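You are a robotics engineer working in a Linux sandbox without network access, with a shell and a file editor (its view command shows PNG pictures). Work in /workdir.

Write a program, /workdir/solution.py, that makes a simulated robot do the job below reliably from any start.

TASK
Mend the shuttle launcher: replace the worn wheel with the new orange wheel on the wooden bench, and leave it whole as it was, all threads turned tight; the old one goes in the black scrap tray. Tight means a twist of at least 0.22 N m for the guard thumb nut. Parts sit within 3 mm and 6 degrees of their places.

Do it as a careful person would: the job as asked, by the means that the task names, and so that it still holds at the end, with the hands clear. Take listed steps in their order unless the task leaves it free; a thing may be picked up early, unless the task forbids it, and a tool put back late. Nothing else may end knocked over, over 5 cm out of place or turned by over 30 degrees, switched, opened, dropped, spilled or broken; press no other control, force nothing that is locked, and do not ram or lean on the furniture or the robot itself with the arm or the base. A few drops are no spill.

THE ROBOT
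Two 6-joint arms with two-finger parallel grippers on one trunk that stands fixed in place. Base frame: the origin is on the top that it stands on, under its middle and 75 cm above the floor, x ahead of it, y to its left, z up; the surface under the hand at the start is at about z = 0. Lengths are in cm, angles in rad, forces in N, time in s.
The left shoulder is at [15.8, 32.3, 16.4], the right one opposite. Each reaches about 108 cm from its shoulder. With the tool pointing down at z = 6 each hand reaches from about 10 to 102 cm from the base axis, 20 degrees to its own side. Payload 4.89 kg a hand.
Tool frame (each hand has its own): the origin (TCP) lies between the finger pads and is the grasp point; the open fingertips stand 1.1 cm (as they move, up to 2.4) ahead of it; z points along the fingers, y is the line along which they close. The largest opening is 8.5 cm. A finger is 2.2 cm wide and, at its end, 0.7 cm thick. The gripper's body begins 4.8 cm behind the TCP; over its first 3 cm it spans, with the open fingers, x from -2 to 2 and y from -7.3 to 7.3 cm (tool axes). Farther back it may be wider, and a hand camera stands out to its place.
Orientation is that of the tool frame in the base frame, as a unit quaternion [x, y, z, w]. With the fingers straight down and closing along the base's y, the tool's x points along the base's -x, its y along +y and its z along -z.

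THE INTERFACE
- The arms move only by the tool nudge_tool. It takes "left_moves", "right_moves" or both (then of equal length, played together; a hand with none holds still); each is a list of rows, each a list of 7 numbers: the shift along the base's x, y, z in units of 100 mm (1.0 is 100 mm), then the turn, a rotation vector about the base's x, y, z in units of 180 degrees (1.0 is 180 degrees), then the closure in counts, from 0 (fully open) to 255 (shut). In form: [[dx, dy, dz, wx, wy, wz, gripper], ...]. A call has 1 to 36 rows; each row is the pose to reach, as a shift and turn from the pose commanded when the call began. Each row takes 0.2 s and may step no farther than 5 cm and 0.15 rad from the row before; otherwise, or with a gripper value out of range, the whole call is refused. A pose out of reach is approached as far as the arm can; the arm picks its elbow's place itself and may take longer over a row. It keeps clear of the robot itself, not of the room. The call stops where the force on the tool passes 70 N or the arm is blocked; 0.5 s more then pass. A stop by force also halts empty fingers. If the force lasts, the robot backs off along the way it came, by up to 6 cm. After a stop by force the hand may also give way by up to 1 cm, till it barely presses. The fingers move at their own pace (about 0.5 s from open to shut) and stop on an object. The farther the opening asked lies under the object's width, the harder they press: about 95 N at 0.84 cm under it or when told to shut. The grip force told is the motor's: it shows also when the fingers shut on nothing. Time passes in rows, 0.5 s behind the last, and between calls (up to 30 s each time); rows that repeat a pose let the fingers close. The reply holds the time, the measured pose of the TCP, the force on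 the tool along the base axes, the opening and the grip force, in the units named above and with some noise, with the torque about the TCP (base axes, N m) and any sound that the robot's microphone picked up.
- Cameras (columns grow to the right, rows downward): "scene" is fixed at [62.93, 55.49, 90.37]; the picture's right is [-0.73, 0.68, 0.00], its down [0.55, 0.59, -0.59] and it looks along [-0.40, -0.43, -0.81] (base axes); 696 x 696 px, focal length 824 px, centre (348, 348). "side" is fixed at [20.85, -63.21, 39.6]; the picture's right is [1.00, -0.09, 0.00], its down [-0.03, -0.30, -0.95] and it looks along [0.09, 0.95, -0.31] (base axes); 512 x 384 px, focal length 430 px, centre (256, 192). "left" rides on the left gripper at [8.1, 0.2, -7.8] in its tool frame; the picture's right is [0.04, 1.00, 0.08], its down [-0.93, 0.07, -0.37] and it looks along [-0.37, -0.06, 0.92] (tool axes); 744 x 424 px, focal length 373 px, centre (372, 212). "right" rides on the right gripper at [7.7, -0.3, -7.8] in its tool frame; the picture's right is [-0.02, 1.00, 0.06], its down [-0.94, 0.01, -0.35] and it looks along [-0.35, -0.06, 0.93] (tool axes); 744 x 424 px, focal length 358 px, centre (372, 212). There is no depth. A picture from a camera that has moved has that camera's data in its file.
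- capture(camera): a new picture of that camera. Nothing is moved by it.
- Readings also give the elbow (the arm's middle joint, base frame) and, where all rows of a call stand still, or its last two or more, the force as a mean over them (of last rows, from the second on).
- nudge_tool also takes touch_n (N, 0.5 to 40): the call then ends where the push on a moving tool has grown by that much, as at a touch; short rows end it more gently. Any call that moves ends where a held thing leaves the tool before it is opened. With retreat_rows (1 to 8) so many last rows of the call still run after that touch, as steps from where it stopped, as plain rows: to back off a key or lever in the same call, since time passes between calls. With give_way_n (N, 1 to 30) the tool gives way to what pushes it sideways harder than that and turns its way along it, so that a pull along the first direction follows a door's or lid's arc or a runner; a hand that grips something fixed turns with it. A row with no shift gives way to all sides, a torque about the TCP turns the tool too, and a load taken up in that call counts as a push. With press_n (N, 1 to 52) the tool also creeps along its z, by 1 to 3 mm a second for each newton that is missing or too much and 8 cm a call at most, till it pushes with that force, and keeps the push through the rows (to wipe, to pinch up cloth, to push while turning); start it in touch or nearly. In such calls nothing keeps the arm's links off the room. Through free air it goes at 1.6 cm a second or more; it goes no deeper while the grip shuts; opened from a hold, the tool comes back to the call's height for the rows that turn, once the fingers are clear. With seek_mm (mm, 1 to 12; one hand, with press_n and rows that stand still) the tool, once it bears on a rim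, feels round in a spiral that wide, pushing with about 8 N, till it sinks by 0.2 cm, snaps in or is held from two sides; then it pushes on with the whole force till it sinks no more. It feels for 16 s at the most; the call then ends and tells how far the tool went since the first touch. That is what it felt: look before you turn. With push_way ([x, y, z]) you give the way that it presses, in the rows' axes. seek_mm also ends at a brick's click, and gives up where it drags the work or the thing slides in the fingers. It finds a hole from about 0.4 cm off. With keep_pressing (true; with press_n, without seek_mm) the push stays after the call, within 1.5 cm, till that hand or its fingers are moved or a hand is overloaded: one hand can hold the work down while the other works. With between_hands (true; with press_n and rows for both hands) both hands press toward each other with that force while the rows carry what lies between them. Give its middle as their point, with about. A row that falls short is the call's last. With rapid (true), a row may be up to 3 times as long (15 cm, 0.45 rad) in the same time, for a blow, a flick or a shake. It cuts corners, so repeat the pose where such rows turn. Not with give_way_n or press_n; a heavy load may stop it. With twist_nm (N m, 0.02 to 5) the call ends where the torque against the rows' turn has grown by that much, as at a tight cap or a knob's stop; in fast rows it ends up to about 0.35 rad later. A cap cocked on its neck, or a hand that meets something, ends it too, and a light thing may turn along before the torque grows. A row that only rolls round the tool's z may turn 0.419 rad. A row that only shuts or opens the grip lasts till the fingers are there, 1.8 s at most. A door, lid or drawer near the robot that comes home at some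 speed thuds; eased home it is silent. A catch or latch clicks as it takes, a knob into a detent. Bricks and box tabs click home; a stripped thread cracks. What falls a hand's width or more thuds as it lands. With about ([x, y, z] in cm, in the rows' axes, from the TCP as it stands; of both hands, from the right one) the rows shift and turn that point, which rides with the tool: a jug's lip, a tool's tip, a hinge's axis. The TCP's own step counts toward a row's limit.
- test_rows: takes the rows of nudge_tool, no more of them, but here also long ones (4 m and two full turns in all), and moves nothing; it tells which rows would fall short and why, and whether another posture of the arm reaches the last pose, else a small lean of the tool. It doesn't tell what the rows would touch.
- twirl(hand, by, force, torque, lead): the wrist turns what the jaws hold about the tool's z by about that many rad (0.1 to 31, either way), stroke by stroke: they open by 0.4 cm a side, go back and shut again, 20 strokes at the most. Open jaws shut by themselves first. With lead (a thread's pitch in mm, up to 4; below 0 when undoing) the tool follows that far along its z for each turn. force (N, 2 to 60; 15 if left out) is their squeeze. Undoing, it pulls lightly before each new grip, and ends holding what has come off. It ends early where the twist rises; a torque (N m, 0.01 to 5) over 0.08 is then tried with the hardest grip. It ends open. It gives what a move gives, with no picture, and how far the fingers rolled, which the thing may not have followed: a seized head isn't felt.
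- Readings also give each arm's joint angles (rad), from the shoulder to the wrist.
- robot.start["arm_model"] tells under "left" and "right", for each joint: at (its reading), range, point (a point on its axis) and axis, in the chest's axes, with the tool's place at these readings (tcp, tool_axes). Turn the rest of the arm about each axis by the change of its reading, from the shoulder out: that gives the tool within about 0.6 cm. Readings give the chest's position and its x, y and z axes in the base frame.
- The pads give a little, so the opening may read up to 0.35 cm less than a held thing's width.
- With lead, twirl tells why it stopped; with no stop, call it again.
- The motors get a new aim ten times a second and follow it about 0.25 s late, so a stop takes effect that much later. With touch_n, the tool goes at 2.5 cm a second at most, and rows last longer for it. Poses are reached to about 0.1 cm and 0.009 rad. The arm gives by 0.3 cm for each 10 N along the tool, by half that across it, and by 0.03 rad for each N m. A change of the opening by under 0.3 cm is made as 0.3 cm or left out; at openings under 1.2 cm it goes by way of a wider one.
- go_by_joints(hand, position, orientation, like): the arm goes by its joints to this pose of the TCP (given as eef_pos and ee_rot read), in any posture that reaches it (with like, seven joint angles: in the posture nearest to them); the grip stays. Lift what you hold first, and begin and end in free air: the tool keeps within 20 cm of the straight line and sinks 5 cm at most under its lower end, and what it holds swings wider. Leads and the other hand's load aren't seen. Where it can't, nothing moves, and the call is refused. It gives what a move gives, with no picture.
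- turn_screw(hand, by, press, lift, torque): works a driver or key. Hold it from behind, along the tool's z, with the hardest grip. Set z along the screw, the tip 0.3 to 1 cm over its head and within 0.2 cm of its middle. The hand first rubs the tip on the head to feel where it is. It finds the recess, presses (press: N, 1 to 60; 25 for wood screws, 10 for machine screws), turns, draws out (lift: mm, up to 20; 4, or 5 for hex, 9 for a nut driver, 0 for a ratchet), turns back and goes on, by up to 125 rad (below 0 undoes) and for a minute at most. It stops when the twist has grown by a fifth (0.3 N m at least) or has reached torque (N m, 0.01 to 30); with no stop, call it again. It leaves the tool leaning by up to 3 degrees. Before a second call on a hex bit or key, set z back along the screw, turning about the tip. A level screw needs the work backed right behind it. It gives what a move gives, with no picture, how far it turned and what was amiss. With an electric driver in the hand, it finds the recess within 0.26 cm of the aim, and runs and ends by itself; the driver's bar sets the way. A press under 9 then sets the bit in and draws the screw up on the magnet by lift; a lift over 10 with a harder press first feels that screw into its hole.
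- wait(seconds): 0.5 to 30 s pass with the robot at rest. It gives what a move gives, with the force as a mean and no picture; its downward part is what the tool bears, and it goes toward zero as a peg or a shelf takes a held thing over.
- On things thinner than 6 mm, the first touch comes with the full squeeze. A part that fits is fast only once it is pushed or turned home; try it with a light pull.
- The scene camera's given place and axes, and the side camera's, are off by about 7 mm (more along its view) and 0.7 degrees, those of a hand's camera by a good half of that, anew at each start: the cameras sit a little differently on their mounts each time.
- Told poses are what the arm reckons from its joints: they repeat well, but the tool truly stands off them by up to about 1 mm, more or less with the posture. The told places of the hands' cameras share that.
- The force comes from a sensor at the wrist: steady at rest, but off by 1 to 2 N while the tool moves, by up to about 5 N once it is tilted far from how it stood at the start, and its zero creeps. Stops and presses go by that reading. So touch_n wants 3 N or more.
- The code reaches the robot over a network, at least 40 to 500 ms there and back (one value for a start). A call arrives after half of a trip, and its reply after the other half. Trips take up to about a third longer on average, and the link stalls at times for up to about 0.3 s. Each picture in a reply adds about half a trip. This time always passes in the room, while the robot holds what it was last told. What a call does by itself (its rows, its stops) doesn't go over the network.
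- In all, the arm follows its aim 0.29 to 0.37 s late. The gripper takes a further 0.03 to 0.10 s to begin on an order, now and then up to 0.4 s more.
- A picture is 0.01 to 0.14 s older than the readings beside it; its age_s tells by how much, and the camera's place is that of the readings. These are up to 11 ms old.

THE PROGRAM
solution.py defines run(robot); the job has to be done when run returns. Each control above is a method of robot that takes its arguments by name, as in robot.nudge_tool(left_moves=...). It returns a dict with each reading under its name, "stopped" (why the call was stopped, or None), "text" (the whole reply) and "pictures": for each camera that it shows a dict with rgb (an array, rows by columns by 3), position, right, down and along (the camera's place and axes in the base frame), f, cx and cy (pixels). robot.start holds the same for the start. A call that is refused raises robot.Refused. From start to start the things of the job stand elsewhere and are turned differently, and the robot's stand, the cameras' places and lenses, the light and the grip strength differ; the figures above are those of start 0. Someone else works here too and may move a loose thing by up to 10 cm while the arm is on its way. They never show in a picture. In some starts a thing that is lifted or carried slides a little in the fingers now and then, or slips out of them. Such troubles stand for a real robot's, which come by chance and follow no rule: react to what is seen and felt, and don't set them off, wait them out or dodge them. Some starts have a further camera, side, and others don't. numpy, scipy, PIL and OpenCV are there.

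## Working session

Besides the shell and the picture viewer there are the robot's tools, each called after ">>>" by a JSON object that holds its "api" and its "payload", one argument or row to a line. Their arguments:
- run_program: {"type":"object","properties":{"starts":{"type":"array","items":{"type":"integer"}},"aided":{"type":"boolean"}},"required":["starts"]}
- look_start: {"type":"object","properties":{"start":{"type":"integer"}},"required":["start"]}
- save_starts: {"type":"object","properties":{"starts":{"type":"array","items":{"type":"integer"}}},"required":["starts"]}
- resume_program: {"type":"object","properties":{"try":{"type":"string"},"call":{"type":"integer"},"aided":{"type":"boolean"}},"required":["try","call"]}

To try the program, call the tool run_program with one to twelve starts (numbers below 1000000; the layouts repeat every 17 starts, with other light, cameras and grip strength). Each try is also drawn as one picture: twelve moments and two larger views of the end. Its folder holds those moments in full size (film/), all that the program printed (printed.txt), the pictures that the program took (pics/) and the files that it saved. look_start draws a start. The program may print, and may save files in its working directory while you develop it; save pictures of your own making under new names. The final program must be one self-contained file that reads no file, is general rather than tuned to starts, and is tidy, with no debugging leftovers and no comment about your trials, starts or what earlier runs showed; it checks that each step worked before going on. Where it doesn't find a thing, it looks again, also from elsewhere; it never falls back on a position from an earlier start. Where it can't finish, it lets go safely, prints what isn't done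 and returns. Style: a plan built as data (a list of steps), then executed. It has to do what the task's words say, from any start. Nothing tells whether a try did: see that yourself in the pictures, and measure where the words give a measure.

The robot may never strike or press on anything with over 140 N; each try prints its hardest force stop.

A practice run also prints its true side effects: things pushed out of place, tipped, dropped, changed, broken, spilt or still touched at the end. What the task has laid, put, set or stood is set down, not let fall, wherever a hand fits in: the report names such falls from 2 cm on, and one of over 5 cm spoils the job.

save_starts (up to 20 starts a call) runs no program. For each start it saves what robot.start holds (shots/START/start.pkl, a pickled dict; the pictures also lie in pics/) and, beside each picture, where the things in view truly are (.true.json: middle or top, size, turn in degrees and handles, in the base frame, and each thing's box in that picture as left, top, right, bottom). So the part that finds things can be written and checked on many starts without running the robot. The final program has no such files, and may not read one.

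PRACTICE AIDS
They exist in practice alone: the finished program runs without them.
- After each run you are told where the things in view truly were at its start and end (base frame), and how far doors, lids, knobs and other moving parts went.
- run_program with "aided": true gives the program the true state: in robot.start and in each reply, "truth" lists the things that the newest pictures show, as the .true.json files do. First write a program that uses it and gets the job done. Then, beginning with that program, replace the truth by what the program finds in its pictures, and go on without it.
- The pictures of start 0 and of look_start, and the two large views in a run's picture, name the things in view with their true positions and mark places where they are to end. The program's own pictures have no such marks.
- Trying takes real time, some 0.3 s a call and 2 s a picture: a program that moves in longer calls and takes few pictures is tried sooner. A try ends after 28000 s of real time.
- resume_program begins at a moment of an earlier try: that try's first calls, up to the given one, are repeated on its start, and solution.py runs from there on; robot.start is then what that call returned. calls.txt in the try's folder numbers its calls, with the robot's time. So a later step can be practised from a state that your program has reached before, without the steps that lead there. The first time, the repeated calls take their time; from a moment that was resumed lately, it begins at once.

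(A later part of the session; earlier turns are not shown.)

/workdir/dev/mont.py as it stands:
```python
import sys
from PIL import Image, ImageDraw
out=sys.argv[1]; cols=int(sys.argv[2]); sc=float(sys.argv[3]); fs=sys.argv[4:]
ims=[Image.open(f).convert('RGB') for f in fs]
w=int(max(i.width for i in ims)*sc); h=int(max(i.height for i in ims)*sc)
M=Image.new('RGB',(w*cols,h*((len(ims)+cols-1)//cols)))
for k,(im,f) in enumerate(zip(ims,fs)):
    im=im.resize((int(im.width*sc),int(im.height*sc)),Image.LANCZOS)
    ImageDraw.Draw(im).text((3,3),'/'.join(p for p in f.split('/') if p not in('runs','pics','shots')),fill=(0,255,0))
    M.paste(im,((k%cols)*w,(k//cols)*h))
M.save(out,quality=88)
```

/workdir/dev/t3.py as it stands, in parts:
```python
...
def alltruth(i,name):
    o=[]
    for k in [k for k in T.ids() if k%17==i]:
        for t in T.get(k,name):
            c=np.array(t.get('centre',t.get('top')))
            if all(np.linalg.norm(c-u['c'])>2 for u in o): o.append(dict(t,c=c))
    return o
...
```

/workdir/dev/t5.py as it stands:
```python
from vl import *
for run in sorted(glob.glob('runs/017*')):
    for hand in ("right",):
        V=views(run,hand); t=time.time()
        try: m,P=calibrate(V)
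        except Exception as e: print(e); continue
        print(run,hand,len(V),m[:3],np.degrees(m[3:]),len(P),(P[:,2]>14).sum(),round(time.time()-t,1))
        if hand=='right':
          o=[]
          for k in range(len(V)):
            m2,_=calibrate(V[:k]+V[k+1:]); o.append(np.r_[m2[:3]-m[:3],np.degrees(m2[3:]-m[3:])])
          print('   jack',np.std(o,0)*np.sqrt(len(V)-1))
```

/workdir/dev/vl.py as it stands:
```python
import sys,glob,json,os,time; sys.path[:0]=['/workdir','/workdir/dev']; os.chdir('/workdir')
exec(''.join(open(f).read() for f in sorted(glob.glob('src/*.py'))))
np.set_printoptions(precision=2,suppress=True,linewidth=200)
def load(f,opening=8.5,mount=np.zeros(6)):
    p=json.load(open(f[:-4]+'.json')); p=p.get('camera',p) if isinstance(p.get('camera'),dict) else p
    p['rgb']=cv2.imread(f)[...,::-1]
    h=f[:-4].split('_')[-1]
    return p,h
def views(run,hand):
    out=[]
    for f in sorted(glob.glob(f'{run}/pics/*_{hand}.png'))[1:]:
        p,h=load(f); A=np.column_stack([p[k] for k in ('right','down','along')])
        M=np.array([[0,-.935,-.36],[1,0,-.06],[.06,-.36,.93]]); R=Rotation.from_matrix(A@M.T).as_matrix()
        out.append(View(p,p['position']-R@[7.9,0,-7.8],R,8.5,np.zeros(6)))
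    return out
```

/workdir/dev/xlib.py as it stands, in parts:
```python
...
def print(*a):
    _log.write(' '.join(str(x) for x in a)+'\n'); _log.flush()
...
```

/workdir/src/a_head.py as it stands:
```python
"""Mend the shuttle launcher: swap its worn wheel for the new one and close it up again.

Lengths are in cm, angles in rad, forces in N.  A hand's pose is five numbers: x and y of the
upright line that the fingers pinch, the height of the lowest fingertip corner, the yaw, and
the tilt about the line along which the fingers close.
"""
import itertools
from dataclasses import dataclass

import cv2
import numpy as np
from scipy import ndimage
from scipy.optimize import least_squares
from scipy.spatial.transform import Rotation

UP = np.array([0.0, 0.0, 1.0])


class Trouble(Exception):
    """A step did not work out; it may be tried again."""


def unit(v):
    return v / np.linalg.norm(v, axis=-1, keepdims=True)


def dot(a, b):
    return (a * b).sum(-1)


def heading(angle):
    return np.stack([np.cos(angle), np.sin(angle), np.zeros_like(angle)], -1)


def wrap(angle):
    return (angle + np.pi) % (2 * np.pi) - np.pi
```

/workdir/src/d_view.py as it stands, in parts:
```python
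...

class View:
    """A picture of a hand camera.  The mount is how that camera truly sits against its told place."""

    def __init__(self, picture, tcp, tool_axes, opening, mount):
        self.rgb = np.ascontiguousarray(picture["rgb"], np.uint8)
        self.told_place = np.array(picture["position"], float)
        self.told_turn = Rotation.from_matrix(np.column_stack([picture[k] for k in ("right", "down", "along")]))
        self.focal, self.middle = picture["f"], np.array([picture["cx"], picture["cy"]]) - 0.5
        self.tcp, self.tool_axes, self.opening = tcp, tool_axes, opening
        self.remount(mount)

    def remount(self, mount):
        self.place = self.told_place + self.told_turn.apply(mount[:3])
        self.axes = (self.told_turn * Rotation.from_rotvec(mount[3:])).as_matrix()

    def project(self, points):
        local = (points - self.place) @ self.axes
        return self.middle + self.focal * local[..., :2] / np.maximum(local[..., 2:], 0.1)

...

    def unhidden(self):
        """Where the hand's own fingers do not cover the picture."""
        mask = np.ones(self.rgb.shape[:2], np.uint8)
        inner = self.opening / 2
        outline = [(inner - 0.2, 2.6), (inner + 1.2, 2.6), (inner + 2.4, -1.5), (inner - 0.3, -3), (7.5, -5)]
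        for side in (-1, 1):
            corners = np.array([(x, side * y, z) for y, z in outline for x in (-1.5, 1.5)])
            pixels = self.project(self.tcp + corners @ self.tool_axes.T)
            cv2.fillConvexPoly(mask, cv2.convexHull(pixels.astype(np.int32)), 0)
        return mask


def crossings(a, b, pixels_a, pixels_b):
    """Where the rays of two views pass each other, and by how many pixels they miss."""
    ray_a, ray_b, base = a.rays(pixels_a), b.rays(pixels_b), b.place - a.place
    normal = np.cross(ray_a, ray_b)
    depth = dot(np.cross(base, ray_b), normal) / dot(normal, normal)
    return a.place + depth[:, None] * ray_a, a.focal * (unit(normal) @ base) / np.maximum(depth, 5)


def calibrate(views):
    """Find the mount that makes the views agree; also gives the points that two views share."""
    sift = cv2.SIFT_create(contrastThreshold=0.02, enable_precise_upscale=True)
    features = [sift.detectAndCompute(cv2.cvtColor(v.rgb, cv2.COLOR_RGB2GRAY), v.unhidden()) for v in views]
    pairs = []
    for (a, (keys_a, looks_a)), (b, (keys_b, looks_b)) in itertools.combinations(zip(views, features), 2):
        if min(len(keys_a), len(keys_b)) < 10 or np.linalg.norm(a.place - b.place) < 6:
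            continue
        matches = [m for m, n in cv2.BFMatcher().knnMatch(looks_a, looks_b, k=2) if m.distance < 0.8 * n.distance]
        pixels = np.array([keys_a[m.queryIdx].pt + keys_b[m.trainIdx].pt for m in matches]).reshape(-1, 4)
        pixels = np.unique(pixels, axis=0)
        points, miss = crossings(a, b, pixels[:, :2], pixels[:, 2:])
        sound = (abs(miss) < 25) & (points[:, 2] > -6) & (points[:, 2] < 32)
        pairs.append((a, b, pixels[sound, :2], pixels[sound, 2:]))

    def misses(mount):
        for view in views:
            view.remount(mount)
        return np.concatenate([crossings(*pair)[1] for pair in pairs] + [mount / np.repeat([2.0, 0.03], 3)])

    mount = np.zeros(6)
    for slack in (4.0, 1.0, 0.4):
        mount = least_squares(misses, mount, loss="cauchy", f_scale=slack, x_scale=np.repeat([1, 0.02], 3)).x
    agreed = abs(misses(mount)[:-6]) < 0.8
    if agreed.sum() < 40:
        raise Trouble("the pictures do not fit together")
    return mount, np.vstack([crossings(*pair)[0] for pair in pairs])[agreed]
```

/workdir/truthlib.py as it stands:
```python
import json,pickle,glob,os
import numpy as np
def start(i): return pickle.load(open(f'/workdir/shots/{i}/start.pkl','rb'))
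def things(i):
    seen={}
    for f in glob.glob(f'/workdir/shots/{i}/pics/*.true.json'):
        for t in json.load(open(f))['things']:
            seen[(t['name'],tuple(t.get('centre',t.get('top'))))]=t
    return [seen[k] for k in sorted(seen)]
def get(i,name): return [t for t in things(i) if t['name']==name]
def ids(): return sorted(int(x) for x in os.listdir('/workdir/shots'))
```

>>> {"api": "run_program", "payload": {
  "starts": [120,121,123,125,128,131,133,134,135],
  "aided": true
}}

```text
start 120: the program ran to its end; ended at 40 s after 29 calls; force stops 0; side effects: none; picture: runs/017_start120/film.png
truly, at the start (base frame, cm): wheel guard middle [25.7, 43.5, 10.6], turned -89.0 degrees; orange wheel middle [20.6, 22.9, 1.2], turned -36.0 degrees; wheel flange middle [25.6, 49.1, 6.5], turned -89.0 degrees; orange wheel middle [25.8, 37.9, 4.3], turned -89.0 degrees; wheel flange middle [25.8, 37.9, 6.5], turned -89.0 degrees; guard thumb nut middle [25.5, 56.9, 10.7], turned -89.0 degrees; guard thumb nut middle [26.0, 30.1, 10.7], turned -89.0 degrees; worn wheel middle [25.6, 49.1, 4.3], turned -89.0 degrees; black scrap tray top [24.2, 70.0, -0.3], turned -90.0 degrees; scrap tray middle [24.2, 70.0, 0.7], turned -90.0 degrees; hand wheel middle [42.6, 1.0, 0.8], turned 129.0 degrees; leaflet middle [56.2, 32.6, 12.9], turned -74.0 degrees; thread spool middle [28.0, 8.9, 2.2], turned 96.0 degrees; spool cap middle [31.3, -0.9, 0.2], turned 53.0 degrees; bronze ring middle [35.1, -5.7, -0.2], turned 110.0 degrees; cork chuck middle [45.2, -15.4, 0.8], turned 67.0 degrees
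truly, at the end (base frame, cm): wheel guard middle [25.7, 43.5, 10.6], turned -89.0 degrees; orange wheel middle [20.6, 22.9, 1.2], turned -36.0 degrees; wheel flange middle [25.6, 49.1, 6.5], turned -89.0 degrees; orange wheel middle [25.8, 37.9, 4.3], turned -89.0 degrees; wheel flange middle [25.8, 37.9, 6.5], turned -89.0 degrees; guard thumb nut middle [25.5, 56.9, 10.7], turned -89.0 degrees; guard thumb nut middle [26.0, 30.1, 10.7], turned -89.0 degrees; worn wheel middle [25.6, 49.1, 4.3], turned -89.0 degrees; black scrap tray top [24.2, 70.0, -0.3], turned -90.0 degrees; thread spool middle [28.0, 8.9, 2.2], turned 96.0 degrees; leaflet middle [56.2, 32.6, 12.9], turned -74.0 degrees

start 121: the program ran to its end; ended at 39 s after 29 calls; force stops 0; side effects: none; picture: runs/017_start121/film.png
truly, at the start (base frame, cm): wheel guard middle [25.6, 35.7, 10.6], turned -85.0 degrees; orange wheel middle [25.1, 41.1, 4.6], turned -85.0 degrees; wheel flange middle [25.1, 41.1, 6.7], turned -85.0 degrees; orange wheel middle [23.5, 7.6, 1.6], turned -23.0 degrees; wheel flange middle [26.0, 30.3, 6.7], turned -85.0 degrees; guard thumb nut middle [24.5, 48.5, 10.8], turned -85.0 degrees; guard thumb nut middle [26.6, 22.8, 10.8], turned -85.0 degrees; worn wheel middle [26.0, 30.3, 4.6], turned -85.0 degrees; black scrap tray top [21.0, 62.0, 0.3], turned -98.0 degrees; thread spool middle [28.8, -0.5, 2.6], turned 131.0 degrees; spool cap middle [39.4, -4.6, 0.6], turned 129.0 degrees; hand wheel middle [44.8, -10.3, 1.3], turned 80.0 degrees; leaflet middle [60.6, 26.0, 12.2], turned -96.0 degrees; light switch rocker middle [70.2, 89.5, 44.1], turned to 7.0 degrees (shut -7.0, open 7.0); bronze ring middle [36.0, -14.6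, 0.2], turned 129.0 degrees; spool seat middle [26.4, -14.3, 0.3], turned 86.0 degrees
truly, at the end (base frame, cm): wheel guard middle [25.6, 35.7, 10.6], turned -85.0 degrees; orange wheel middle [25.1, 41.1, 4.6], turned -85.0 degrees; wheel flange middle [25.1, 41.1, 6.7], turned -85.0 degrees; orange wheel middle [23.5, 7.6, 1.6], turned -23.0 degrees; wheel flange middle [26.0, 30.3, 6.7], turned -85.0 degrees; guard thumb nut middle [24.5, 48.5, 10.8], turned -85.0 degrees; guard thumb nut middle [26.6, 22.8, 10.8], turned -85.0 degrees; worn wheel middle [26.0, 30.3, 4.6], turned -85.0 degrees; black scrap tray top [21.0, 62.0, 0.3], turned -98.0 degrees; thread spool middle [28.8, -0.5, 2.6], turned 131.0 degrees; spool cap middle [39.4, -4.6, 0.6], turned 129.0 degrees; spool seat middle [26.4, -14.3, 0.3], turned 86.0 degrees; bronze ring middle [36.0, -14.6, 0.2], turned 129.0 degrees; hand wheel middle [44.8, -10.3, 1.3], turned 80.0 degrees; leaflet middle [60.6, 26.0, 12.2], turned -96.0 degrees
truly, parts that move: light switch rocker turns from -7 (shut) to 7 (open) degrees: 7 at the start, 7 to 7 on the way, 7 at the end

start 123: the program ran to its end; ended at 45 s after 29 calls; force stops 0; side effects: none; picture: runs/017_start123/film.png
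truly, at the start (base frame, cm): wheel guard middle [29.7, 46.0, 12.0], turned -93.0 degrees; orange wheel middle [30.0, 19.8, 1.8], turned 123.0 degrees; wheel flange middle [29.9, 52.1, 7.6], turned -93.0 degrees; orange wheel middle [29.4, 40.0, 5.3], turned -93.0 degrees; wheel flange middle [29.4, 40.0, 7.6], turned -93.0 degrees; guard thumb nut middle [30.3, 60.5, 12.2], turned -93.0 degrees; guard thumb nut middle [29.0, 31.6, 12.2], turned -93.0 degrees; worn wheel middle [29.9, 52.1, 5.3], turned -93.0 degrees; black scrap tray top [31.4, 71.7, 0.3], turned -84.0 degrees; hand wheel middle [42.9, 4.0, 1.5], turned 122.0 degrees; cork chuck middle [43.5, -8.5, 1.2], turned 144.0 degrees; leaflet middle [62.1, -25.7, 13.1], turned -96.0 degrees; scrap tray middle [31.4, 71.7, 1.3], turned -84.0 degrees; thread spool middle [29.1, 5.2, 2.7], turned 98.0 degrees; leaflet middle [59.9, 38.8, 13.1], turned -90.0 degrees
truly, at the end (base frame, cm): wheel guard middle [29.7, 46.0, 12.0], turned -93.0 degrees; orange wheel middle [30.0, 19.8, 1.8], turned 123.0 degrees; wheel flange middle [29.9, 52.1, 7.6], turned -93.0 degrees; orange wheel middle [29.4, 40.0, 5.3], turned -93.0 degrees; wheel flange middle [29.4, 40.0, 7.6], turned -93.0 degrees; guard thumb nut middle [30.3, 60.5, 12.2], turned -93.0 degrees; guard thumb nut middle [29.0, 31.6, 12.2], turned -93.0 degrees; worn wheel middle [29.9, 52.1, 5.3], turned -93.0 degrees; black scrap tray top [31.4, 71.7, 0.3], turned -84.0 degrees; thread spool middle [29.1, 5.2, 2.7], turned 98.0 degrees; spool cap middle [34.2, 7.8, 0.6], turned 98.0 degrees; spool seat middle [24.0, -2.9, 0.4], turned 78.0 degrees; bronze ring middle [34.3, -3.2, 0.3], turned 105.0 degrees; hand wheel middle [42.9, 4.0, 1.5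], turned 122.0 degrees; cork chuck middle [43.5, -8.5, 1.2], turned 144.0 degrees

start 125: the program ran to its end; ended at 43 s after 29 calls; force stops 0; side effects: none; picture: runs/017_start125/film.png
truly, at the start (base frame, cm): wheel guard middle [23.3, 9.1, 11.4], turned -92.0 degrees; orange wheel middle [23.5, 15.0, 4.8], turned -92.0 degrees; wheel flange middle [23.5, 15.0, 7.1], turned -92.0 degrees; orange wheel middle [22.9, -15.1, 1.5], turned -48.0 degrees; wheel flange middle [23.1, 3.2, 7.1], turned -92.0 degrees; guard thumb nut middle [23.8, 23.1, 11.5], turned -92.0 degrees; guard thumb nut middle [22.8, -4.9, 11.5], turned -92.0 degrees; worn wheel middle [23.1, 3.2, 4.8], turned -92.0 degrees; black scrap tray top [26.0, 35.6, 0.0], turned -79.0 degrees; leaflet middle [51.7, 10.8, 13.8], turned -85.0 degrees
truly, at the end (base frame, cm): wheel guard middle [23.3, 9.1, 11.4], turned -92.0 degrees; orange wheel middle [23.5, 15.0, 4.8], turned -92.0 degrees; wheel flange middle [23.5, 15.0, 7.1], turned -92.0 degrees; orange wheel middle [22.9, -15.1, 1.5], turned -48.0 degrees; wheel flange middle [23.1, 3.2, 7.1], turned -92.0 degrees; guard thumb nut middle [23.8, 23.1, 11.5], turned -92.0 degrees; guard thumb nut middle [22.8, -4.9, 11.5], turned -92.0 degrees; worn wheel middle [23.1, 3.2, 4.8], turned -92.0 degrees; black scrap tray top [26.0, 35.6, 0.0], turned -79.0 degrees; leaflet middle [51.7, 10.8, 13.8], turned -85.0 degrees; scrap tray middle [26.0, 35.6, 1.0], turned -79.0 degrees

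start 128: the program ran to its end; ended at 38 s after 29 calls; force stops 0; side effects: none; picture: runs/017_start128/film.png
truly, at the start (base frame, cm): wheel guard middle [23.4, 40.4, 10.9], turned -85.0 degrees; orange wheel middle [22.9, 46.1, 4.5], turned -85.0 degrees; wheel flange middle [22.9, 46.1, 6.8], turned -85.0 degrees; orange wheel middle [3.3, 19.2, 1.3], turned -11.0 degrees; wheel flange middle [23.9, 34.7, 6.8], turned -85.0 degrees; spindle cap middle [22.9, 46.1, 8.1], turned -85.0 degrees; guard thumb nut middle [22.2, 54.0, 11.1], turned -85.0 degrees; spindle cap middle [23.9, 34.7, 8.1], turned -85.0 degrees; guard thumb nut middle [24.6, 26.8, 11.1], turned -85.0 degrees; worn wheel middle [23.9, 34.7, 4.5], turned -85.0 degrees; black scrap tray top [22.5, 67.6, -0.2], turned -73.0 degrees; leaflet middle [54.5, 39.5, 12.9], turned -98.0 degrees; thread spool middle [27.8, 6.7, 2.4], turned 137.0 degrees; spool cap middle [33.2, 8.5, 0.2], turned 103.0 degrees; hand wheel middle [43.3, 1.9, 1.0], turned 144.0 degrees; bronze ring middle [32.1, -3.2, -0.2], turned 137.0 degrees
truly, at the end (base frame, cm): wheel guard middle [23.4, 40.4, 10.9], turned -85.0 degrees; orange wheel middle [22.9, 46.1, 4.5], turned -85.0 degrees; wheel flange middle [22.9, 46.1, 6.8], turned -85.0 degrees; orange wheel middle [3.3, 19.2, 1.3], turned -11.0 degrees; wheel flange middle [23.9, 34.7, 6.8], turned -85.0 degrees; spindle cap middle [22.9, 46.1, 8.1], turned -85.0 degrees; guard thumb nut middle [22.2, 54.0, 11.1], turned -85.0 degrees; spindle cap middle [23.9, 34.7, 8.1], turned -85.0 degrees; guard thumb nut middle [24.6, 26.8, 11.1], turned -85.0 degrees; worn wheel middle [23.9, 34.7, 4.5], turned -85.0 degrees; black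 scrap tray top [22.5, 67.6, -0.2], turned -73.0 degrees; thread spool middle [27.8, 6.7, 2.4], turned 137.0 degrees; spool cap middle [33.2, 8.5, 0.2], turned 103.0 degrees; bronze ring middle [32.1, -3.2, -0.2], turned 137.0 degrees; spool seat middle [26.4, -5.3, -0.1], turned 71.0 degrees; hand wheel middle [43.3, 1.9, 1.0], turned 144.0 degrees

start 131: the program ran to its end; ended at 45 s after 29 calls; force stops 0; side effects: none; picture: runs/017_start131/film.png
truly, at the start (base frame, cm): wheel guard middle [23.4, 12.4, 11.4], turned -86.0 degrees; orange wheel middle [24.8, -12.3, 1.6], turned -133.0 degrees; wheel flange middle [23.0, 18.2, 7.2], turned -86.0 degrees; orange wheel middle [23.8, 6.6, 4.9], turned -86.0 degrees; wheel flange middle [23.8, 6.6, 7.2], turned -86.0 degrees; guard thumb nut middle [22.4, 26.2, 11.5], turned -86.0 degrees; guard thumb nut middle [24.4, -1.4, 11.5], turned -86.0 degrees; worn wheel middle [23.0, 18.2, 4.9], turned -86.0 degrees; black scrap tray top [23.6, 39.3, 0.2], turned -95.0 degrees; leaflet middle [46.0, 16.0, 12.3], turned -96.0 degrees; spool cap middle [33.9, -20.8, 0.5], turned 145.0 degrees; scrap tray middle [23.6, 39.3, 1.2], turned -95.0 degrees; thread spool middle [26.8, -23.2, 2.5], turned 54.0 degrees; hand wheel middle [46.0, -31.2, 1.3], turned 49.0 degrees
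truly, at the end (base frame, cm): wheel guard middle [23.4, 12.4, 11.4], turned -86.0 degrees; orange wheel middle [24.8, -12.3, 1.6], turned -133.0 degrees; wheel flange middle [23.0, 18.2, 7.2], turned -86.0 degrees; orange wheel middle [23.8, 6.6, 4.9], turned -86.0 degrees; wheel flange middle [23.8, 6.6, 7.2], turned -86.0 degrees; guard thumb nut middle [22.4, 26.2, 11.5], turned -86.0 degrees; guard thumb nut middle [24.4, -1.4, 11.5], turned -86.0 degrees; worn wheel middle [23.0, 18.2, 4.9], turned -86.0 degrees; black scrap tray top [23.6, 39.3, 0.2], turned -95.0 degrees; leaflet middle [46.0, 16.0, 12.3], turned -96.0 degrees; scrap tray middle [23.6, 39.3, 1.2], turned -95.0 degrees; thread spool middle [26.8, -23.2, 2.5], turned 54.0 degrees; spool cap middle [33.9, -20.8, 0.5], turned 145.0 degrees

start 133: the program ran to its end; ended at 38 s after 29 calls; force stops 0; side effects: none; picture: runs/017_start133/film.png
truly, at the start (base frame, cm): wheel guard middle [22.3, 41.2, 10.0], turned -84.0 degrees; orange wheel middle [21.8, 46.4, 4.1], turned -84.0 degrees; wheel flange middle [21.8, 46.4, 6.2], turned -84.0 degrees; orange wheel middle [14.7, 15.0, 1.2], turned -13.0 degrees; wheel flange middle [22.8, 36.0, 6.2], turned -84.0 degrees; guard thumb nut middle [21.0, 53.6, 10.1], turned -84.0 degrees; guard thumb nut middle [23.5, 28.7, 10.1], turned -84.0 degrees; worn wheel middle [22.8, 36.0, 4.1], turned -84.0 degrees; black scrap tray top [17.8, 68.4, -0.1], turned -89.0 degrees; spool cap middle [34.4, 5.1, 0.2], turned 72.0 degrees; thread spool middle [27.4, 0.9, 2.1], turned 81.0 degrees; hand wheel middle [44.6, -2.1, 1.1], turned 55.0 degrees; bronze ring middle [32.4, -6.6, -0.1], turned 99.0 degrees; leaflet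 middle [47.1, 34.7, 13.0], turned -72.0 degrees; spool seat middle [23.9, -8.6, 0.0], turned 77.0 degrees; cork chuck middle [41.9, -19.9, 0.8], turned 141.0 degrees
truly, at the end (base frame, cm): wheel guard middle [22.3, 41.2, 10.0], turned -84.0 degrees; orange wheel middle [21.8, 46.4, 4.1], turned -84.0 degrees; wheel flange middle [21.8, 46.4, 6.2], turned -84.0 degrees; orange wheel middle [14.7, 15.0, 1.2], turned -13.0 degrees; wheel flange middle [22.8, 36.0, 6.2], turned -84.0 degrees; guard thumb nut middle [21.0, 53.6, 10.1], turned -84.0 degrees; guard thumb nut middle [23.5, 28.7, 10.1], turned -84.0 degrees; worn wheel middle [22.8, 36.0, 4.1], turned -84.0 degrees; black scrap tray top [17.8, 68.4, -0.1], turned -89.0 degrees; thread spool middle [27.4, 0.9, 2.1], turned 81.0 degrees; spool cap middle [34.4, 5.1, 0.2], turned 72.0 degrees; bronze ring middle [32.4, -6.6, -0.1], turned 99.0 degrees; spool seat middle [23.9, -8.6, 0.0], turned 77.0 degrees; leaflet middle [47.1, 34.7, 13.0], turned -72.0 degrees; hand wheel middle [44.6, -2.1, 1.1], turned 55.0 degrees

start 134: the program ran to its end; ended at 55 s after 29 calls; force stops 0; side effects: none; picture: runs/017_start134/film.png
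truly, at the start (base frame, cm): wheel guard middle [29.8, 32.0, 11.1], turned -94.0 degrees; orange wheel middle [30.2, 37.8, 4.6], turned -94.0 degrees; wheel flange middle [30.2, 37.8, 6.9], turned -94.0 degrees; orange wheel middle [22.8, 8.1, 1.3], turned -152.0 degrees; wheel flange middle [29.4, 26.2, 6.9], turned -94.0 degrees; guard thumb nut middle [30.7, 45.9, 11.3], turned -94.0 degrees; guard thumb nut middle [28.9, 18.1, 11.3], turned -94.0 degrees; worn wheel middle [29.4, 26.2, 4.6], turned -94.0 degrees; black scrap tray top [28.7, 58.5, -0.1], turned -110.0 degrees; thread spool middle [28.2, -4.5, 2.3], turned 97.0 degrees; spool cap middle [38.3, -4.6, 0.3], turned 135.0 degrees; leaflet middle [52.1, 24.7, 12.5], turned -107.0 degrees; bronze ring middle [31.7, -11.0, -0.1], turned 115.0 degrees; hand wheel middle [38.7, -17.4, 1.0], turned 94.0 degrees; scrap tray middle [28.7, 58.5, 0.9], turned -110.0 degrees; spool seat middle [23.0, -18.2, 0.0], turned 74.0 degrees
truly, at the end (base frame, cm): wheel guard middle [29.8, 32.0, 11.1], turned -94.0 degrees; orange wheel middle [30.2, 37.8, 4.6], turned -94.0 degrees; wheel flange middle [30.2, 37.8, 6.9], turned -94.0 degrees; orange wheel middle [22.8, 8.1, 1.3], turned -152.0 degrees; wheel flange middle [29.4, 26.2, 6.9], turned -94.0 degrees; guard thumb nut middle [30.7, 45.9, 11.3], turned -94.0 degrees; guard thumb nut middle [28.9, 18.1, 11.3], turned -94.0 degrees; worn wheel middle [29.4, 26.2, 4.6], turned -94.0 degrees; black scrap tray top [28.7, 58.5, -0.1], turned -110.0 degrees; thread spool middle [28.2, -4.5, 2.3], turned 97.0 degrees; spool cap middle [38.3, -4.6, 0.3], turned 135.0 degrees; leaflet middle [52.1, 24.7, 12.5], turned -107.0 degrees; bronze ring middle [31.7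, -11.0, -0.1], turned 115.0 degrees; spool seat middle [23.0, -18.2, 0.0], turned 74.0 degrees; hand wheel middle [38.7, -17.4, 1.0], turned 94.0 degrees

start 135: the program ran to its end; ended at 42 s after 29 calls; force stops 0; side effects: none; picture: runs/017_start135/film.png
truly, at the start (base frame, cm): wheel guard middle [27.0, 16.6, 10.9], turned -93.0 degrees; orange wheel middle [27.3, 22.3, 4.5], turned -93.0 degrees; wheel flange middle [27.3, 22.3, 6.8], turned -93.0 degrees; orange wheel middle [18.5, -5.9, 1.3], turned 155.0 degrees; wheel flange middle [26.7, 10.9, 6.8], turned -93.0 degrees; guard thumb nut middle [27.8, 30.2, 11.0], turned -93.0 degrees; guard thumb nut middle [26.3, 3.0, 11.0], turned -93.0 degrees; worn wheel middle [26.7, 10.9, 4.5], turned -93.0 degrees; black scrap tray top [26.8, 43.9, -0.1], turned -110.0 degrees; light switch rocker middle [78.7, 63.8, 43.8], turned to 7.0 degrees (shut -7.0, open 7.0); leaflet middle [52.4, 13.0, 13.6], turned -80.0 degrees; spool cap middle [32.7, -19.7, 0.2], turned 67.0 degrees; thread spool middle [24.3, -20.6, 2.3], turned 75.0 degrees
truly, at the end (base frame, cm): wheel guard middle [27.0, 16.6, 10.9], turned -93.0 degrees; orange wheel middle [27.3, 22.3, 4.5], turned -93.0 degrees; wheel flange middle [27.3, 22.3, 6.8], turned -93.0 degrees; orange wheel middle [18.5, -5.9, 1.3], turned 155.0 degrees; wheel flange middle [26.7, 10.9, 6.8], turned -93.0 degrees; guard thumb nut middle [27.8, 30.2, 11.0], turned -93.0 degrees; guard thumb nut middle [26.3, 3.0, 11.0], turned -93.0 degrees; worn wheel middle [26.7, 10.9, 4.5], turned -93.0 degrees; black scrap tray top [26.8, 43.9, -0.1], turned -110.0 degrees; leaflet middle [52.4, 13.0, 13.6], turned -80.0 degrees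; scrap tray middle [26.8, 43.9, 1.0], turned -110.0 degrees; thread spool middle [24.3, -20.6, 2.3], turned 75.0 degrees; spool cap middle [32.7, -19.7, 0.2], turned 67.0 degrees
truly, parts that move: light switch rocker turns from -7 (shut) to 7 (open) degrees: 7 at the start, 7 to 7 on the way, 7 at the end
```

```bash
cd /workdir; sed -i 's/016/017/; s/np.sqrt(5)/np.sqrt(len(V)-1)/; s/for hand in (.right.,.left.)/for hand in ("right",)/' dev/t5.py; python3 dev/t5.py
```

```text
runs/017_start120 right 9 [ 0.08 -0.5   0.75] [-0.03 -0.12  0.34] 819 7 0.9
   jack [0.03 0.07 0.08 0.09 0.03 0.05]
runs/017_start121 right 9 [ 0.8  -0.09  0.45] [-0.19 -0.54  0.14] 488 2 0.8
   jack [0.03 0.03 0.04 0.03 0.04 0.02]
runs/017_start123 right 9 [-0.08  0.03 -0.25] [-0.2  -0.18 -0.2 ] 419 6 0.9
   jack [0.02 0.05 0.08 0.05 0.02 0.04]
runs/017_start125 right 9 [-0.21 -0.23  0.49] [-0.16  0.06 -0.35] 497 3 0.8
   jack [0.04 0.03 0.06 0.04 0.04 0.02]
runs/017_start128 right 9 [-0.05  0.48 -0.18] [-0.47  0.09  0.08] 559 13 1.0
   jack [0.03 0.08 0.08 0.1  0.03 0.03]
runs/017_start131 right 9 [ 0.51 -0.17  0.11] [-0.38  0.07  0.07] 631 78 0.8
   jack [0.03 0.03 0.06 0.04 0.04 0.03]
runs/017_start133 right 9 [ 0.2   0.12 -0.08] [-0.12 -0.    0.2 ] 801 26 0.8
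   jack [0.02 0.02 0.04 0.03 0.02 0.01]
runs/017_start134 right 9 [ 0.11 -0.31 -0.06] [ 0.06  0.41 -0.23] 928 79 0.9
   jack [0.07 0.07 0.17 0.07 0.06 0.07]
runs/017_start135 right 9 [ 0.42 -0.35 -0.01] [-0.12 -0.12  0.1 ] 935 21 1.0
   jack [0.06 0.09 0.09 0.1  0.07 0.06]
```

```bash
cd /workdir; python3 dev/mont.py v/a.jpg 3 0.6 $(for r in runs/017*; do ls $r/pics/*_right.png | sed -n 4p; done)
cat > dev/t6.py <<'E'
from vl import *
from t3 import alltruth, Job as TJ
for run in sorted(glob.glob('runs/01[67]*')):
    i=int(run.split('start')[1])%17; V=views(run,'right'); calibrate(V); j=TJ(i)
    nw=min(alltruth(i,'orange wheel'),key=lambda t:t['c'][2])['c']; w=alltruth(i,'worn wheel')[0]['c']; tr=alltruth(i,'black scrap tray')[0]['c']
    a=heading(np.linspace(0,6.2,30))
    S={'wood':np.array([12,5,0])+a*2,'or':nw+a*3.8+.2*UP,'yel':np.array([j.P(k,1.4,10.65) for k in range(-10,10)]),'worn':w+heading(np.linspace(-.4,.4,10))*3.8+.2*UP,'nut':j.P(-13.5,0,12.15)+a,'tray':tr+a*3,'web':nw+a*2.4}
    s=run[-3:]
    for k,P in S.items():
        o=[]
        for v in V:
            px=np.round(v.project(P)).astype(int); ok=(px[:,0]>=0)&(px[:,0]<744)&(px[:,1]>=0)&(px[:,1]<424); px=px[ok]
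            o+=list(v.rgb[px[:,1],px[:,0]])
        c=np.median(o,0); L=np.log(c+10); s+=f' {k} {int(c.max())},{L[0]-L[1]:.2f},{L[1]-L[2]:.2f}'
    print(s)
E
python3 dev/t6.py
```

```text
102 wood 176,0.18,0.44 or 223,0.67,1.17 yel 200,0.13,0.91 worn 85,0.20,0.28 nut 74,-0.01,0.03 tray 102,-0.01,0.03 web 135,0.00,0.04
107 wood 151,0.25,0.28 or 199,0.73,0.64 yel 225,0.22,0.98 worn 88,0.20,0.13 nut 65,-0.03,-0.05 tray 95,-0.02,-0.04 web 103,-0.02,-0.04
113 wood 158,0.25,0.32 or 207,0.66,0.75 yel 212,0.20,0.93 worn 75,0.18,0.15 nut 73,-0.01,-0.03 tray 97,0.00,0.00 web 129,0.00,-0.03
115 wood 132,0.23,0.24 or 177,0.67,0.58 yel 189,0.16,0.81 worn 73,0.17,0.16 nut 60,-0.01,0.00 tray 89,0.00,-0.02 web 103,-0.01,0.00
120 wood 174,0.27,0.34 or 212,0.81,0.61 yel 239,0.23,0.87 worn 83,0.26,0.12 nut 81,0.03,-0.06 tray 97,0.02,-0.06 web 121,0.04,-0.05
121 wood 187,0.29,0.30 or 255,0.59,0.85 yel 254,0.11,0.90 worn 117,0.24,0.22 nut 98,0.05,0.04 tray 108,0.05,0.03 web 172,0.06,0.05
123 wood 162,0.33,0.25 or 217,0.80,0.47 yel 220,0.26,0.91 worn 84,0.28,0.10 nut 75,0.07,-0.07 tray 111,0.24,0.44 web 132,0.09,-0.06
125 wood 157,0.22,0.34 or 187,0.66,0.55 yel 198,0.16,0.87 worn 78,0.18,0.19 nut 79,0.00,0.06 tray 92,0.00,0.05 web 116,0.01,0.17
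128 wood 139,0.29,0.36 or 203,0.76,0.78 yel 204,0.20,0.92 worn 89,0.25,0.20 nut 75,0.06,0.03 tray 86,0.06,0.03 web 123,0.05,0.04
131 wood 102,0.21,0.32 or 173,0.67,0.85 yel 161,0.13,1.09 worn 53,0.14,0.21 nut 68,-0.05,0.00 tray 66,-0.04,0.00 web 102,-0.04,0.02
133 wood 145,0.22,0.47 or 191,0.61,0.67 yel 196,0.13,1.02 worn 81,0.13,0.29 nut 75,0.01,0.13 tray 97,0.02,0.11 web 118,0.02,0.11
134 wood 118,0.22,0.37 or 144,0.67,1.00 yel 146,0.16,1.13 worn 49,0.18,0.21 nut 42,-0.04,0.00 tray 66,-0.02,0.03 web 78,-0.02,0.01
135 wood 129,0.22,0.36 or 164,0.70,1.24 yel 147,0.16,0.94 worn 60,0.18,0.21 nut 54,-0.02,-0.06 tray 74,-0.02,-0.06 web 103,-0.02,-0.05
```

View /workdir/v/a.jpg

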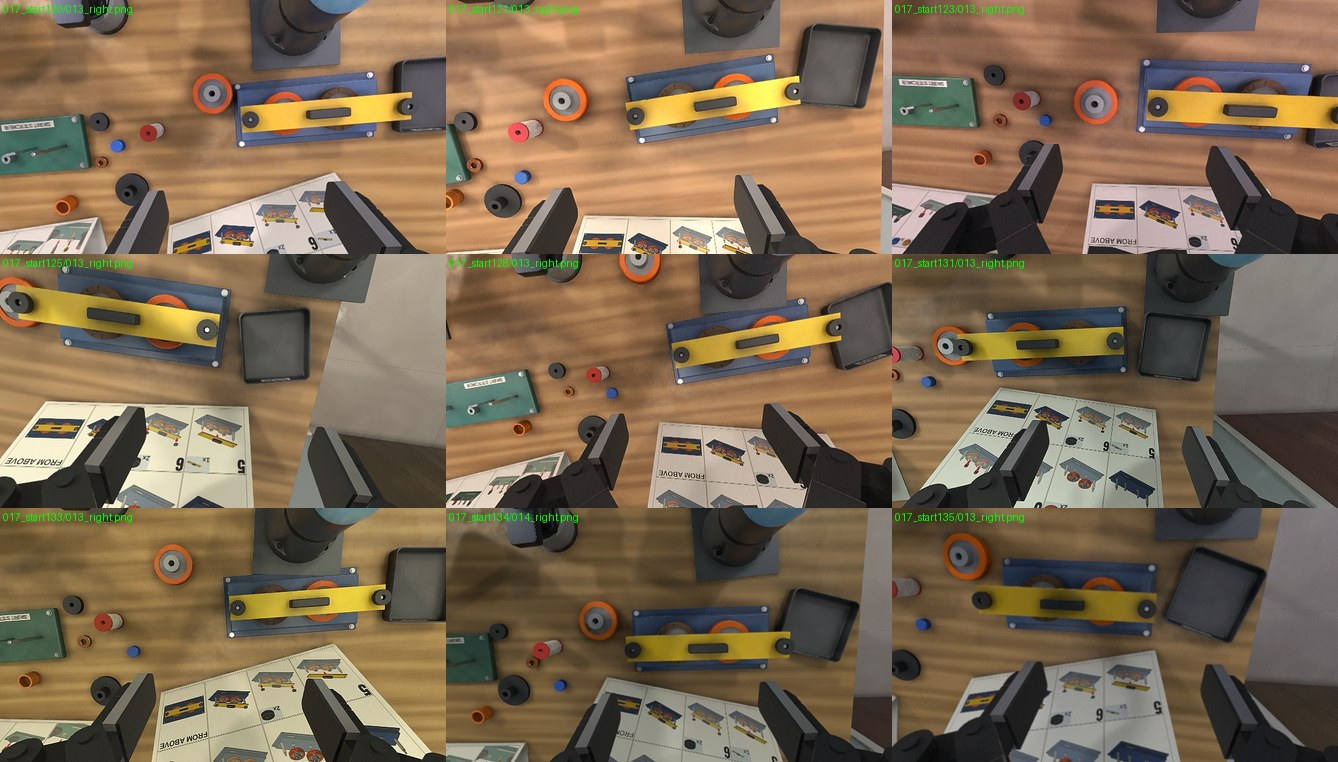

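```bash
cd /workdir; python3 - <<'E'
s=open('src/d_view.py').read()
s=s.replace('''class View:''','''WOOD_TINT = np.array([0.24, 0.33])

# Colours by red over green and green over blue (as logarithms) and by brightness against the wood.
COLOURS = {
    "wood": lambda r, g, light: (np.hypot(r - WOOD_TINT[0], 0.8 * (g - WOOD_TINT[1])) < 0.17) & (light > 0.4),
    "yellow": lambda r, g, light: (g > 0.62) & (r < 0.42),
    "orange": lambda r, g, light: (r > 0.44) & (g > 0.33),
    "red": lambda r, g, light: (r > 0.42) & (g < 0.33),
    "brown": lambda r, g, light: (np.hypot(r - 0.2, g - 0.17) < 0.12) & (light < 0.8),
    "black": lambda r, g, light: (np.hypot(r, g) < 0.2) & (light < 0.9),
    "steel": lambda r, g, light: np.hypot(r, g) < 0.22,
    "paper": lambda r, g, light: (np.hypot(r, g) < 0.2) & (light > 0.7),
}


class View:''')
s=s.replace('''        self.remount(mount)

    def remount''','''        self.remount(mount)
        logs = np.log(cv2.GaussianBlur(self.rgb.astype(np.float32), (0, 0), 1.0) + 10)
        r, g, light = logs[..., 0] - logs[..., 1], logs[..., 1] - logs[..., 2], np.exp(logs.max(-1))
        wood = np.hypot(r - WOOD_TINT[0], g - WOOD_TINT[1]) < 0.22
        if wood.mean() > 0.03:
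            r, g = r + WOOD_TINT[0] - np.median(r[wood]), g + WOOD_TINT[1] - np.median(g[wood])
        self.tints = r, g, light / np.median(light[wood] if wood.mean() > 0.03 else light)

    def remount''')
s=s.replace('''    def unhidden(self):''','''    def sample(self, image, points):
        return cv2.remap(image.astype(np.float32), self.project(points).astype(np.float32), None, cv2.INTER_LINEAR)

    def unhidden(self):''')
s=s.replace('''def calibrate(views):
    """Find the mount that makes the views agree; also gives the points that two views share."""
    sift = cv2.SIFT_create(contrastThreshold=0.02, enable_precise_upscale=True)
    features = [sift.detectAndCompute(cv2.cvtColor(v.rgb, cv2.COLOR_RGB2GRAY), v.unhidden()) for v in views]
    pairs = []
    for (a, (keys_a, looks_a)), (b, (keys_b, looks_b)) in itertools.combinations(zip(views, features), 2):
        if min(len(keys_a), len(keys_b)) < 10 or np.linalg.norm(a.place - b.place) < 6:''','''def calibrate(views, trusted=()):
    """Find and apply the mount that makes one camera's views agree with each other and with trusted ones."""
    sift = cv2.SIFT_create(contrastThreshold=0.015, enable_precise_upscale=True)
    features = [(view, *sift.detectAndCompute(cv2.cvtColor(view.rgb, cv2.COLOR_RGB2GRAY), view.unhidden()))
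                for view in [*views, *trusted]]
    pairs = []
    for (a, keys_a, looks_a), (b, keys_b, looks_b) in itertools.combinations(features, 2):
        if a not in views or min(len(keys_a), len(keys_b)) < 10 or np.linalg.norm(a.place - b.place) < 6:''')
s=s.replace('''    agreed = abs(misses(mount)[:-6]) < 0.8
    if agreed.sum() < 40:
        raise Trouble("the pictures do not fit together")
    return mount, np.vstack([crossings(*pair)[0] for pair in pairs])[agreed]''','''    if (abs(misses(mount)) < 0.8).sum() < 60:
        raise Trouble("the pictures do not fit together")
    return mount''')
open('src/d_view.py','w').write(s)
E
cat > src/e_find.py <<'E'
# ---------------------------------------------------------------- finding things in pictures

@dataclass(frozen=True)
class Shape:
    """A part as seen from above, and where it is gripped.  Heights count from its foot."""
    colour: str
    half_length: float
    half_width: float
    corner: float
    core: float         # radius of a middle of another colour
    rim_height: float
    height: float
    grip_width: float = 0.0
    grip_height: float = 0.0

    def scaled(self, scale):
        colour, *sizes = astuple(self)
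        return Shape(colour, *(scale * size for size in sizes))

    @property
    def is_round(self):
        return self.corner == self.half_length

    def outside(self, offsets, yaw):
        """How far points, given from its middle, lie outside the outline."""
        along = abs(dot(offsets, heading(yaw))) - self.half_length + self.corner
        across = abs(dot(offsets, heading(yaw + np.pi / 2))) - self.half_width + self.corner
        return (np.hypot(np.maximum(along, 0), np.maximum(across, 0))
                + np.minimum(np.maximum(along, across), 0) - self.corner)

    def outline(self, yaw):
        """Points of the outline, from its middle, and their outward normals."""
        if self.is_round:
            normals = heading(np.linspace(0, 2 * np.pi, 72, endpoint=False))
            return self.corner * normals, normals
        points, normals = [], []
        for k, (out, run) in enumerate([(self.half_length, self.half_width), (self.half_width, self.half_length)] * 2):
            normal = heading(yaw + k * np.pi / 2)
            for t in np.arange(self.corner - run, run - self.corner, 0.4):
                points.append(out * normal + t * np.cross(UP, normal))
                normals.append(normal)
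        return np.array(points), np.array(normals)


NUT = Shape("black", 1.5, 1.5, 1.5, 0.6, 1.5, 1.5, 3.0, 0.25)
GUARD = Shape("yellow", 15.0, 2.4, 0.3, 0.0, 0.8, 2.8, 1.6, 1.05)
CAP = Shape("red", 1.2, 1.2, 1.2, 0.0, 1.7, 1.7, 2.4, 0.3)
FLANGE = Shape("steel", 2.0, 2.0, 2.0, 0.8, 0.8, 0.8, 4.0, 0.0)
NEW_WHEEL = Shape("orange", 4.5, 4.5, 4.5, 3.3, 2.0, 3.6, 3.6, 2.2)
WORN_WHEEL = Shape("brown", 4.5, 4.5, 4.5, 3.3, 2.0, 3.6, 3.6, 2.2)
TRAY = Shape("black", 7.4, 6.9, 1.2, 0.0, 2.7, 2.7)


def level_grid(centre, half, cell):
    ticks = np.arange(-round(half / cell), round(half / cell) + 1) * cell
    return centre + np.stack([*np.meshgrid(ticks, ticks, indexing="ij"), np.zeros((len(ticks),) * 2)], -1)


def colour_share(views, colour, points):
    """For an array of points: the share of views that show the colour there, and how many see them."""
    shown, seen = 0, 0
    for view in views:
        unhidden = view.unhidden()
        shown += view.sample(COLOURS[colour](*view.tints) * unhidden, points)
        seen += view.sample(unhidden, points)
    return shown / np.maximum(seen, 1), seen


def candidates(views, shape, foot, half):
    """Places (foot and yaw) near the given one where the shape's colour fills its outline, best first."""
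    cell = float(np.clip(shape.half_length / 12, 0.12, 0.3))
    grid = level_grid(foot + 0.7 * shape.rim_height * UP, half + shape.half_length + 1, cell)
    share, seen = colour_share(views, shape.colour, grid)
    seen = np.minimum(seen, 1)
    offsets = level_grid(np.zeros(3), np.hypot(shape.half_length, shape.half_width) + 1.2, cell)

    def mean_over(region):
        kernel = (region / region.sum()).astype(np.float32)
        filled, visible = (cv2.filter2D(a, -1, kernel, borderType=cv2.BORDER_CONSTANT) for a in (share, seen))
        return filled / np.maximum(visible, 0.6)

    yaws = [0.0] if shape.is_round else np.arange(0, np.pi, 0.02 * shape.half_width)
    scores = []
    for yaw in yaws:
        outside = shape.outside(offsets, yaw)
        body = (outside < 0) & (np.linalg.norm(offsets, axis=-1) >= shape.core)
        scores.append(mean_over(body) - mean_over((outside > 0) & (outside < 1)))
    score, turn = np.max(scores, 0), np.argmax(scores, 0)
    found = []
    while score.max() > 0.35 and len(found) < 8:
        peak = np.unravel_index(score.argmax(), score.shape)
        found.append((np.array([*grid[peak][:2], foot[2]]), yaws[turn[peak]], score[peak]))
        score[shape.outside(grid - grid[peak], found[-1][1]) < 1] = 0
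    return found


def edge_rays(view, shape, foot, yaw, reach):
    """Rays to the strongest edges near the shape's silhouette, and the heights that they belong to."""
    points, normals = shape.outline(yaw)
    points = points + foot
    heights = shape.rim_height * (dot(normals, view.place - points) < 0)
    points = points + heights[:, None] * UP
    steps = np.arange(-reach - 0.1, reach + 0.1, 0.02)
    tracks = points[:, None] + steps[:, None] * normals[:, None]
    slope = np.linalg.norm(ndimage.gaussian_filter1d(view.sample(view.rgb, tracks), 2.5, axis=1, order=1), axis=-1)
    best = slope[:, 5:-5].argmax(1) + 5
    seen = view.sample(view.unhidden(), tracks).min(1) > 0.99
    return (tracks[np.arange(len(best)), best] - view.place)[seen], heights[seen]


def fit_outline(views, shape, foot, yaw, height_known=True):
    """Settle a place on the pictures' edges.  Gives foot, yaw and the share of the outline that fits."""
    state = first = np.array([*foot, yaw, 0.0])
    stiffness = np.array([0.01, 0.01, 50 if height_known else 0.01, 0.1, 0.01])
    for reach in (0.6, 0.4, 0.3):
        edges = [edge_rays(view, shape, state[:3], state[3], reach) for view in views]
        rays, heights = (np.concatenate(column) for column in zip(*edges))
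        eyes = np.repeat([view.place for view in views], [len(e[0]) for e in edges], 0)

        def misfit(s):
            points = eyes + rays * ((s[2] + heights - eyes[:, 2]) / rays[:, 2])[:, None]
            return np.concatenate([shape.outside(points - s[:3], s[3]) - s[4], (s - first) * stiffness])

        for slack in (0.15, 0.04):
            state = least_squares(misfit, state, loss="cauchy", f_scale=slack).x
    fitting = (abs(misfit(state)[:-5]) < 0.08).sum() / max(len(rays), 40)
    return state[:3], state[3], fitting * (abs(state[4]) < 0.2), state[4]


class Launcher:
    """The bolted-down frame, placed and sized by the feet of its two nuts."""
    STUD, SPINDLE = 13.5, 5.65                                   # from the middle
    WHEEL_SEAT, FLANGE_SEAT, CAP_SEAT, GUARD_SEAT, NUT_SEAT = 3.2, 6.8, 7.6, 9.85, 10.65
    SPINDLE_TOP, STUD_TOP, TOP = 8.5, 11.75, 12.65

    def __init__(self, near_nut, far_nut):
        span = far_nut - near_nut
        self.scale = np.hypot(*span[:2]) / (2 * self.STUD)
        self.yaw = np.arctan2(span[1], span[0])
        self.foot = (near_nut + far_nut) / 2 - self.scale * self.NUT_SEAT * UP

    def point(self, along, across, height):
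        return self.foot + self.scale * (along * heading(self.yaw) + across * heading(self.yaw - np.pi / 2) + height * UP)

    def worn_seat(self, views):
        """The spindle whose tyre is not orange."""
        orange = {}
        for along in (-self.SPINDLE, self.SPINDLE):
            tyre = [[self.point(along + 3.9 * np.sin(a), side * 3.9 * np.cos(a), self.WHEEL_SEAT + 2)
                     for a in np.linspace(-0.6, 0.6, 13)] for side in (-1, 1)]
            orange[along] = colour_share(views, "orange", np.array(tyre))[0].mean()
        worn, sound = sorted(orange, key=orange.get)
        if orange[sound] < 0.15 + 2 * orange[worn]:
            raise Trouble("cannot tell the worn wheel from the sound one")
        return worn


def find_launcher(views):
    """Find the yellow guard, then the nut at each end of it."""
    grid = level_grid(np.array([25.0, 25.0, 0.0]), 50, 0.5)
    height = max(np.arange(8, 13, 0.25), key=lambda z: (colour_share(views, "yellow", grid + z * UP)[0] ** 4).sum())
    for middle, yaw, _ in candidates(views, GUARD, np.array([25, 25, height - 0.6]), 35):
        nuts = []
        for side in (-1, 1):
            end = middle + side * Launcher.STUD * heading(yaw) + GUARD.rim_height * UP
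            for foot, _, _ in candidates(views, NUT, end, 1.0)[:1]:
                foot, _, fitting, grow = fit_outline(views, NUT, foot, 0.0, height_known=False)
                DBG.append((fitting, grow))
                if fitting > 0.4:
                    nuts.append(foot)
        if len(nuts) == 2 and abs(nuts[0][2] - nuts[1][2]) < 0.6 and abs(Launcher(*nuts).scale - 1) < 0.15:
            DBG.append((nuts[0][2] - nuts[1][2], 0))
            return Launcher(*nuts)
    raise Trouble("cannot find the launcher")


E
sed -i 's/from dataclasses import dataclass/from dataclasses import astuple, dataclass/' src/a_head.py
cat > dev/t7.py <<'E'
import vl
from vl import *
from t3 import alltruth, Job as TJ
for run in sorted(glob.glob('runs/01[67]*')):
    i=int(run.split('start')[1])%17; V=views(run,'right'); t=time.time(); calibrate(V); j=TJ(i); vl.DBG=[]
    try: L=find_launcher(V)
    except Trouble as e: print(run,e,vl.DBG); continue
    n=sorted([t['c'] for t in alltruth(i,'guard thumb nut')],key=lambda c:c[1])
    nw=min(alltruth(i,'orange wheel'),key=lambda t:t['c'][2])['c']; w=alltruth(i,'worn wheel')[0]['c']; tr=alltruth(i,'black scrap tray')[0]['c']
    c=candidates(V,NEW_WHEEL.scaled(L.scale),L.foot,50); ct=candidates(V,TRAY,L.foot,40)
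    print(run[-3:],L.point(-13.5,0,11.4)-n[0],L.point(13.5,0,11.4)-n[-1],f'{L.scale-j.s:.3f} {L.foot[2]:.2f}',np.array(vl.DBG).ravel()[:5],(L.point(L.worn_seat(V),0,5)-w),[(np.round(np.linalg.norm((f-nw)[:2]),1).item(),round(float(s),2)) for f,_,s in c],[(np.round(np.linalg.norm((f-tr)[:2]),1).item(),round(float(s),2)) for f,_,s in ct[:2]],round(time.time()-t))
E
python3 dev/t7.py
```

```text
102 [-0.  -0.   0.1] [-0.   0.   0.1] -0.000 0.11 [ 0.7 -0.   0.8 -0.   0.1] [-0.  -0.   0.1] [(0.3, 0.65)] [(0.0, 0.76), (74.3, 0.66)] 3
runs/016_start107 cannot find the launcher [(np.float64(0.8337349397590361), np.float64(-0.08816216875962049)), (np.float64(0.3506944444444444), np.float64(-0.09310147404192626))]
113 [ 0.1 -0.1  0.1] [ 0.1 -0.1  0.1] -0.001 -0.68 [ 0.8 -0.   0.7 -0.1 -0.4] [ 0.  -0.   0.2] [(0.1, 0.72)] [(0.1, 0.63), (69.6, 0.53)] 3
runs/016_start115 cannot find the launcher [(np.float64(0.7824074074074074), np.float64(-0.1435587878850339)), (np.float64(0.0), np.float64(-0.21299027742929624))]
runs/017_start120 cannot find the launcher [(np.float64(0.7510638297872341), np.float64(-0.061108891124328955)), (np.float64(0.2777777777777778), np.float64(0.13885695221397384))]
runs/017_start121 cannot find the launcher [(np.float64(0.7583187390542907), np.float64(-0.12109911945879809)), (np.float64(0.0), np.float64(-0.2233244137938376))]
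runs/017_start123 cannot find the launcher [(np.float64(0.751207729468599), np.float64(0.06052097638602514)), (np.float64(0.56), np.float64(0.0834600250744231)), (np.float64(0.30067567567567566), np.float64(-0.14573369481665183))]
125 [0.1 0.1 0.3] [0.  0.1 0.3] -0.001 -0.07 [ 0.8 -0.   0.7 -0.   0.2] [0.1 0.1 0.3] [(0.2, 0.65)] [(0.1, 0.84), (74.2, 0.7)] 3
runs/017_start128 cannot find the launcher [(np.float64(0.7415540540540541), np.float64(-0.02255315002764651)), (np.float64(0.3076923076923077), np.float64(0.06711030858872623))]
131 [ 0.  -0.1  0.4] [0.  0.  0.4] 0.001 0.17 [ 0.7 -0.   0.7 -0.  -0.1] [-0.  -0.   0.4] [(0.3, 0.68)] [(75.7, 0.62), (45.5, 0.62)] 3
runs/017_start133 cannot find the launcher [(np.float64(0.7650273224043715), np.float64(-0.16242830701174396)), (np.float64(0.0), np.float64(-0.2680642746324099))]
134 [0.  0.  0.3] [-0.  -0.1  0.3] -0.002 -0.14 [ 0.8 -0.   0.7 -0.1 -0.4] [ 0.  -0.   0.4] [(0.1, 0.76)] [(1.5, 0.68), (66.0, 0.52)] 4
135 [-0.  -0.1  0.2] [ 0.  -0.   0.2] 0.002 -0.25 [ 0.8 -0.1  0.8 -0.1 -0.2] [ 0.  -0.   0.3] [(0.3, 0.7)] [(1.3, 0.54), (52.8, 0.52)] 4
```

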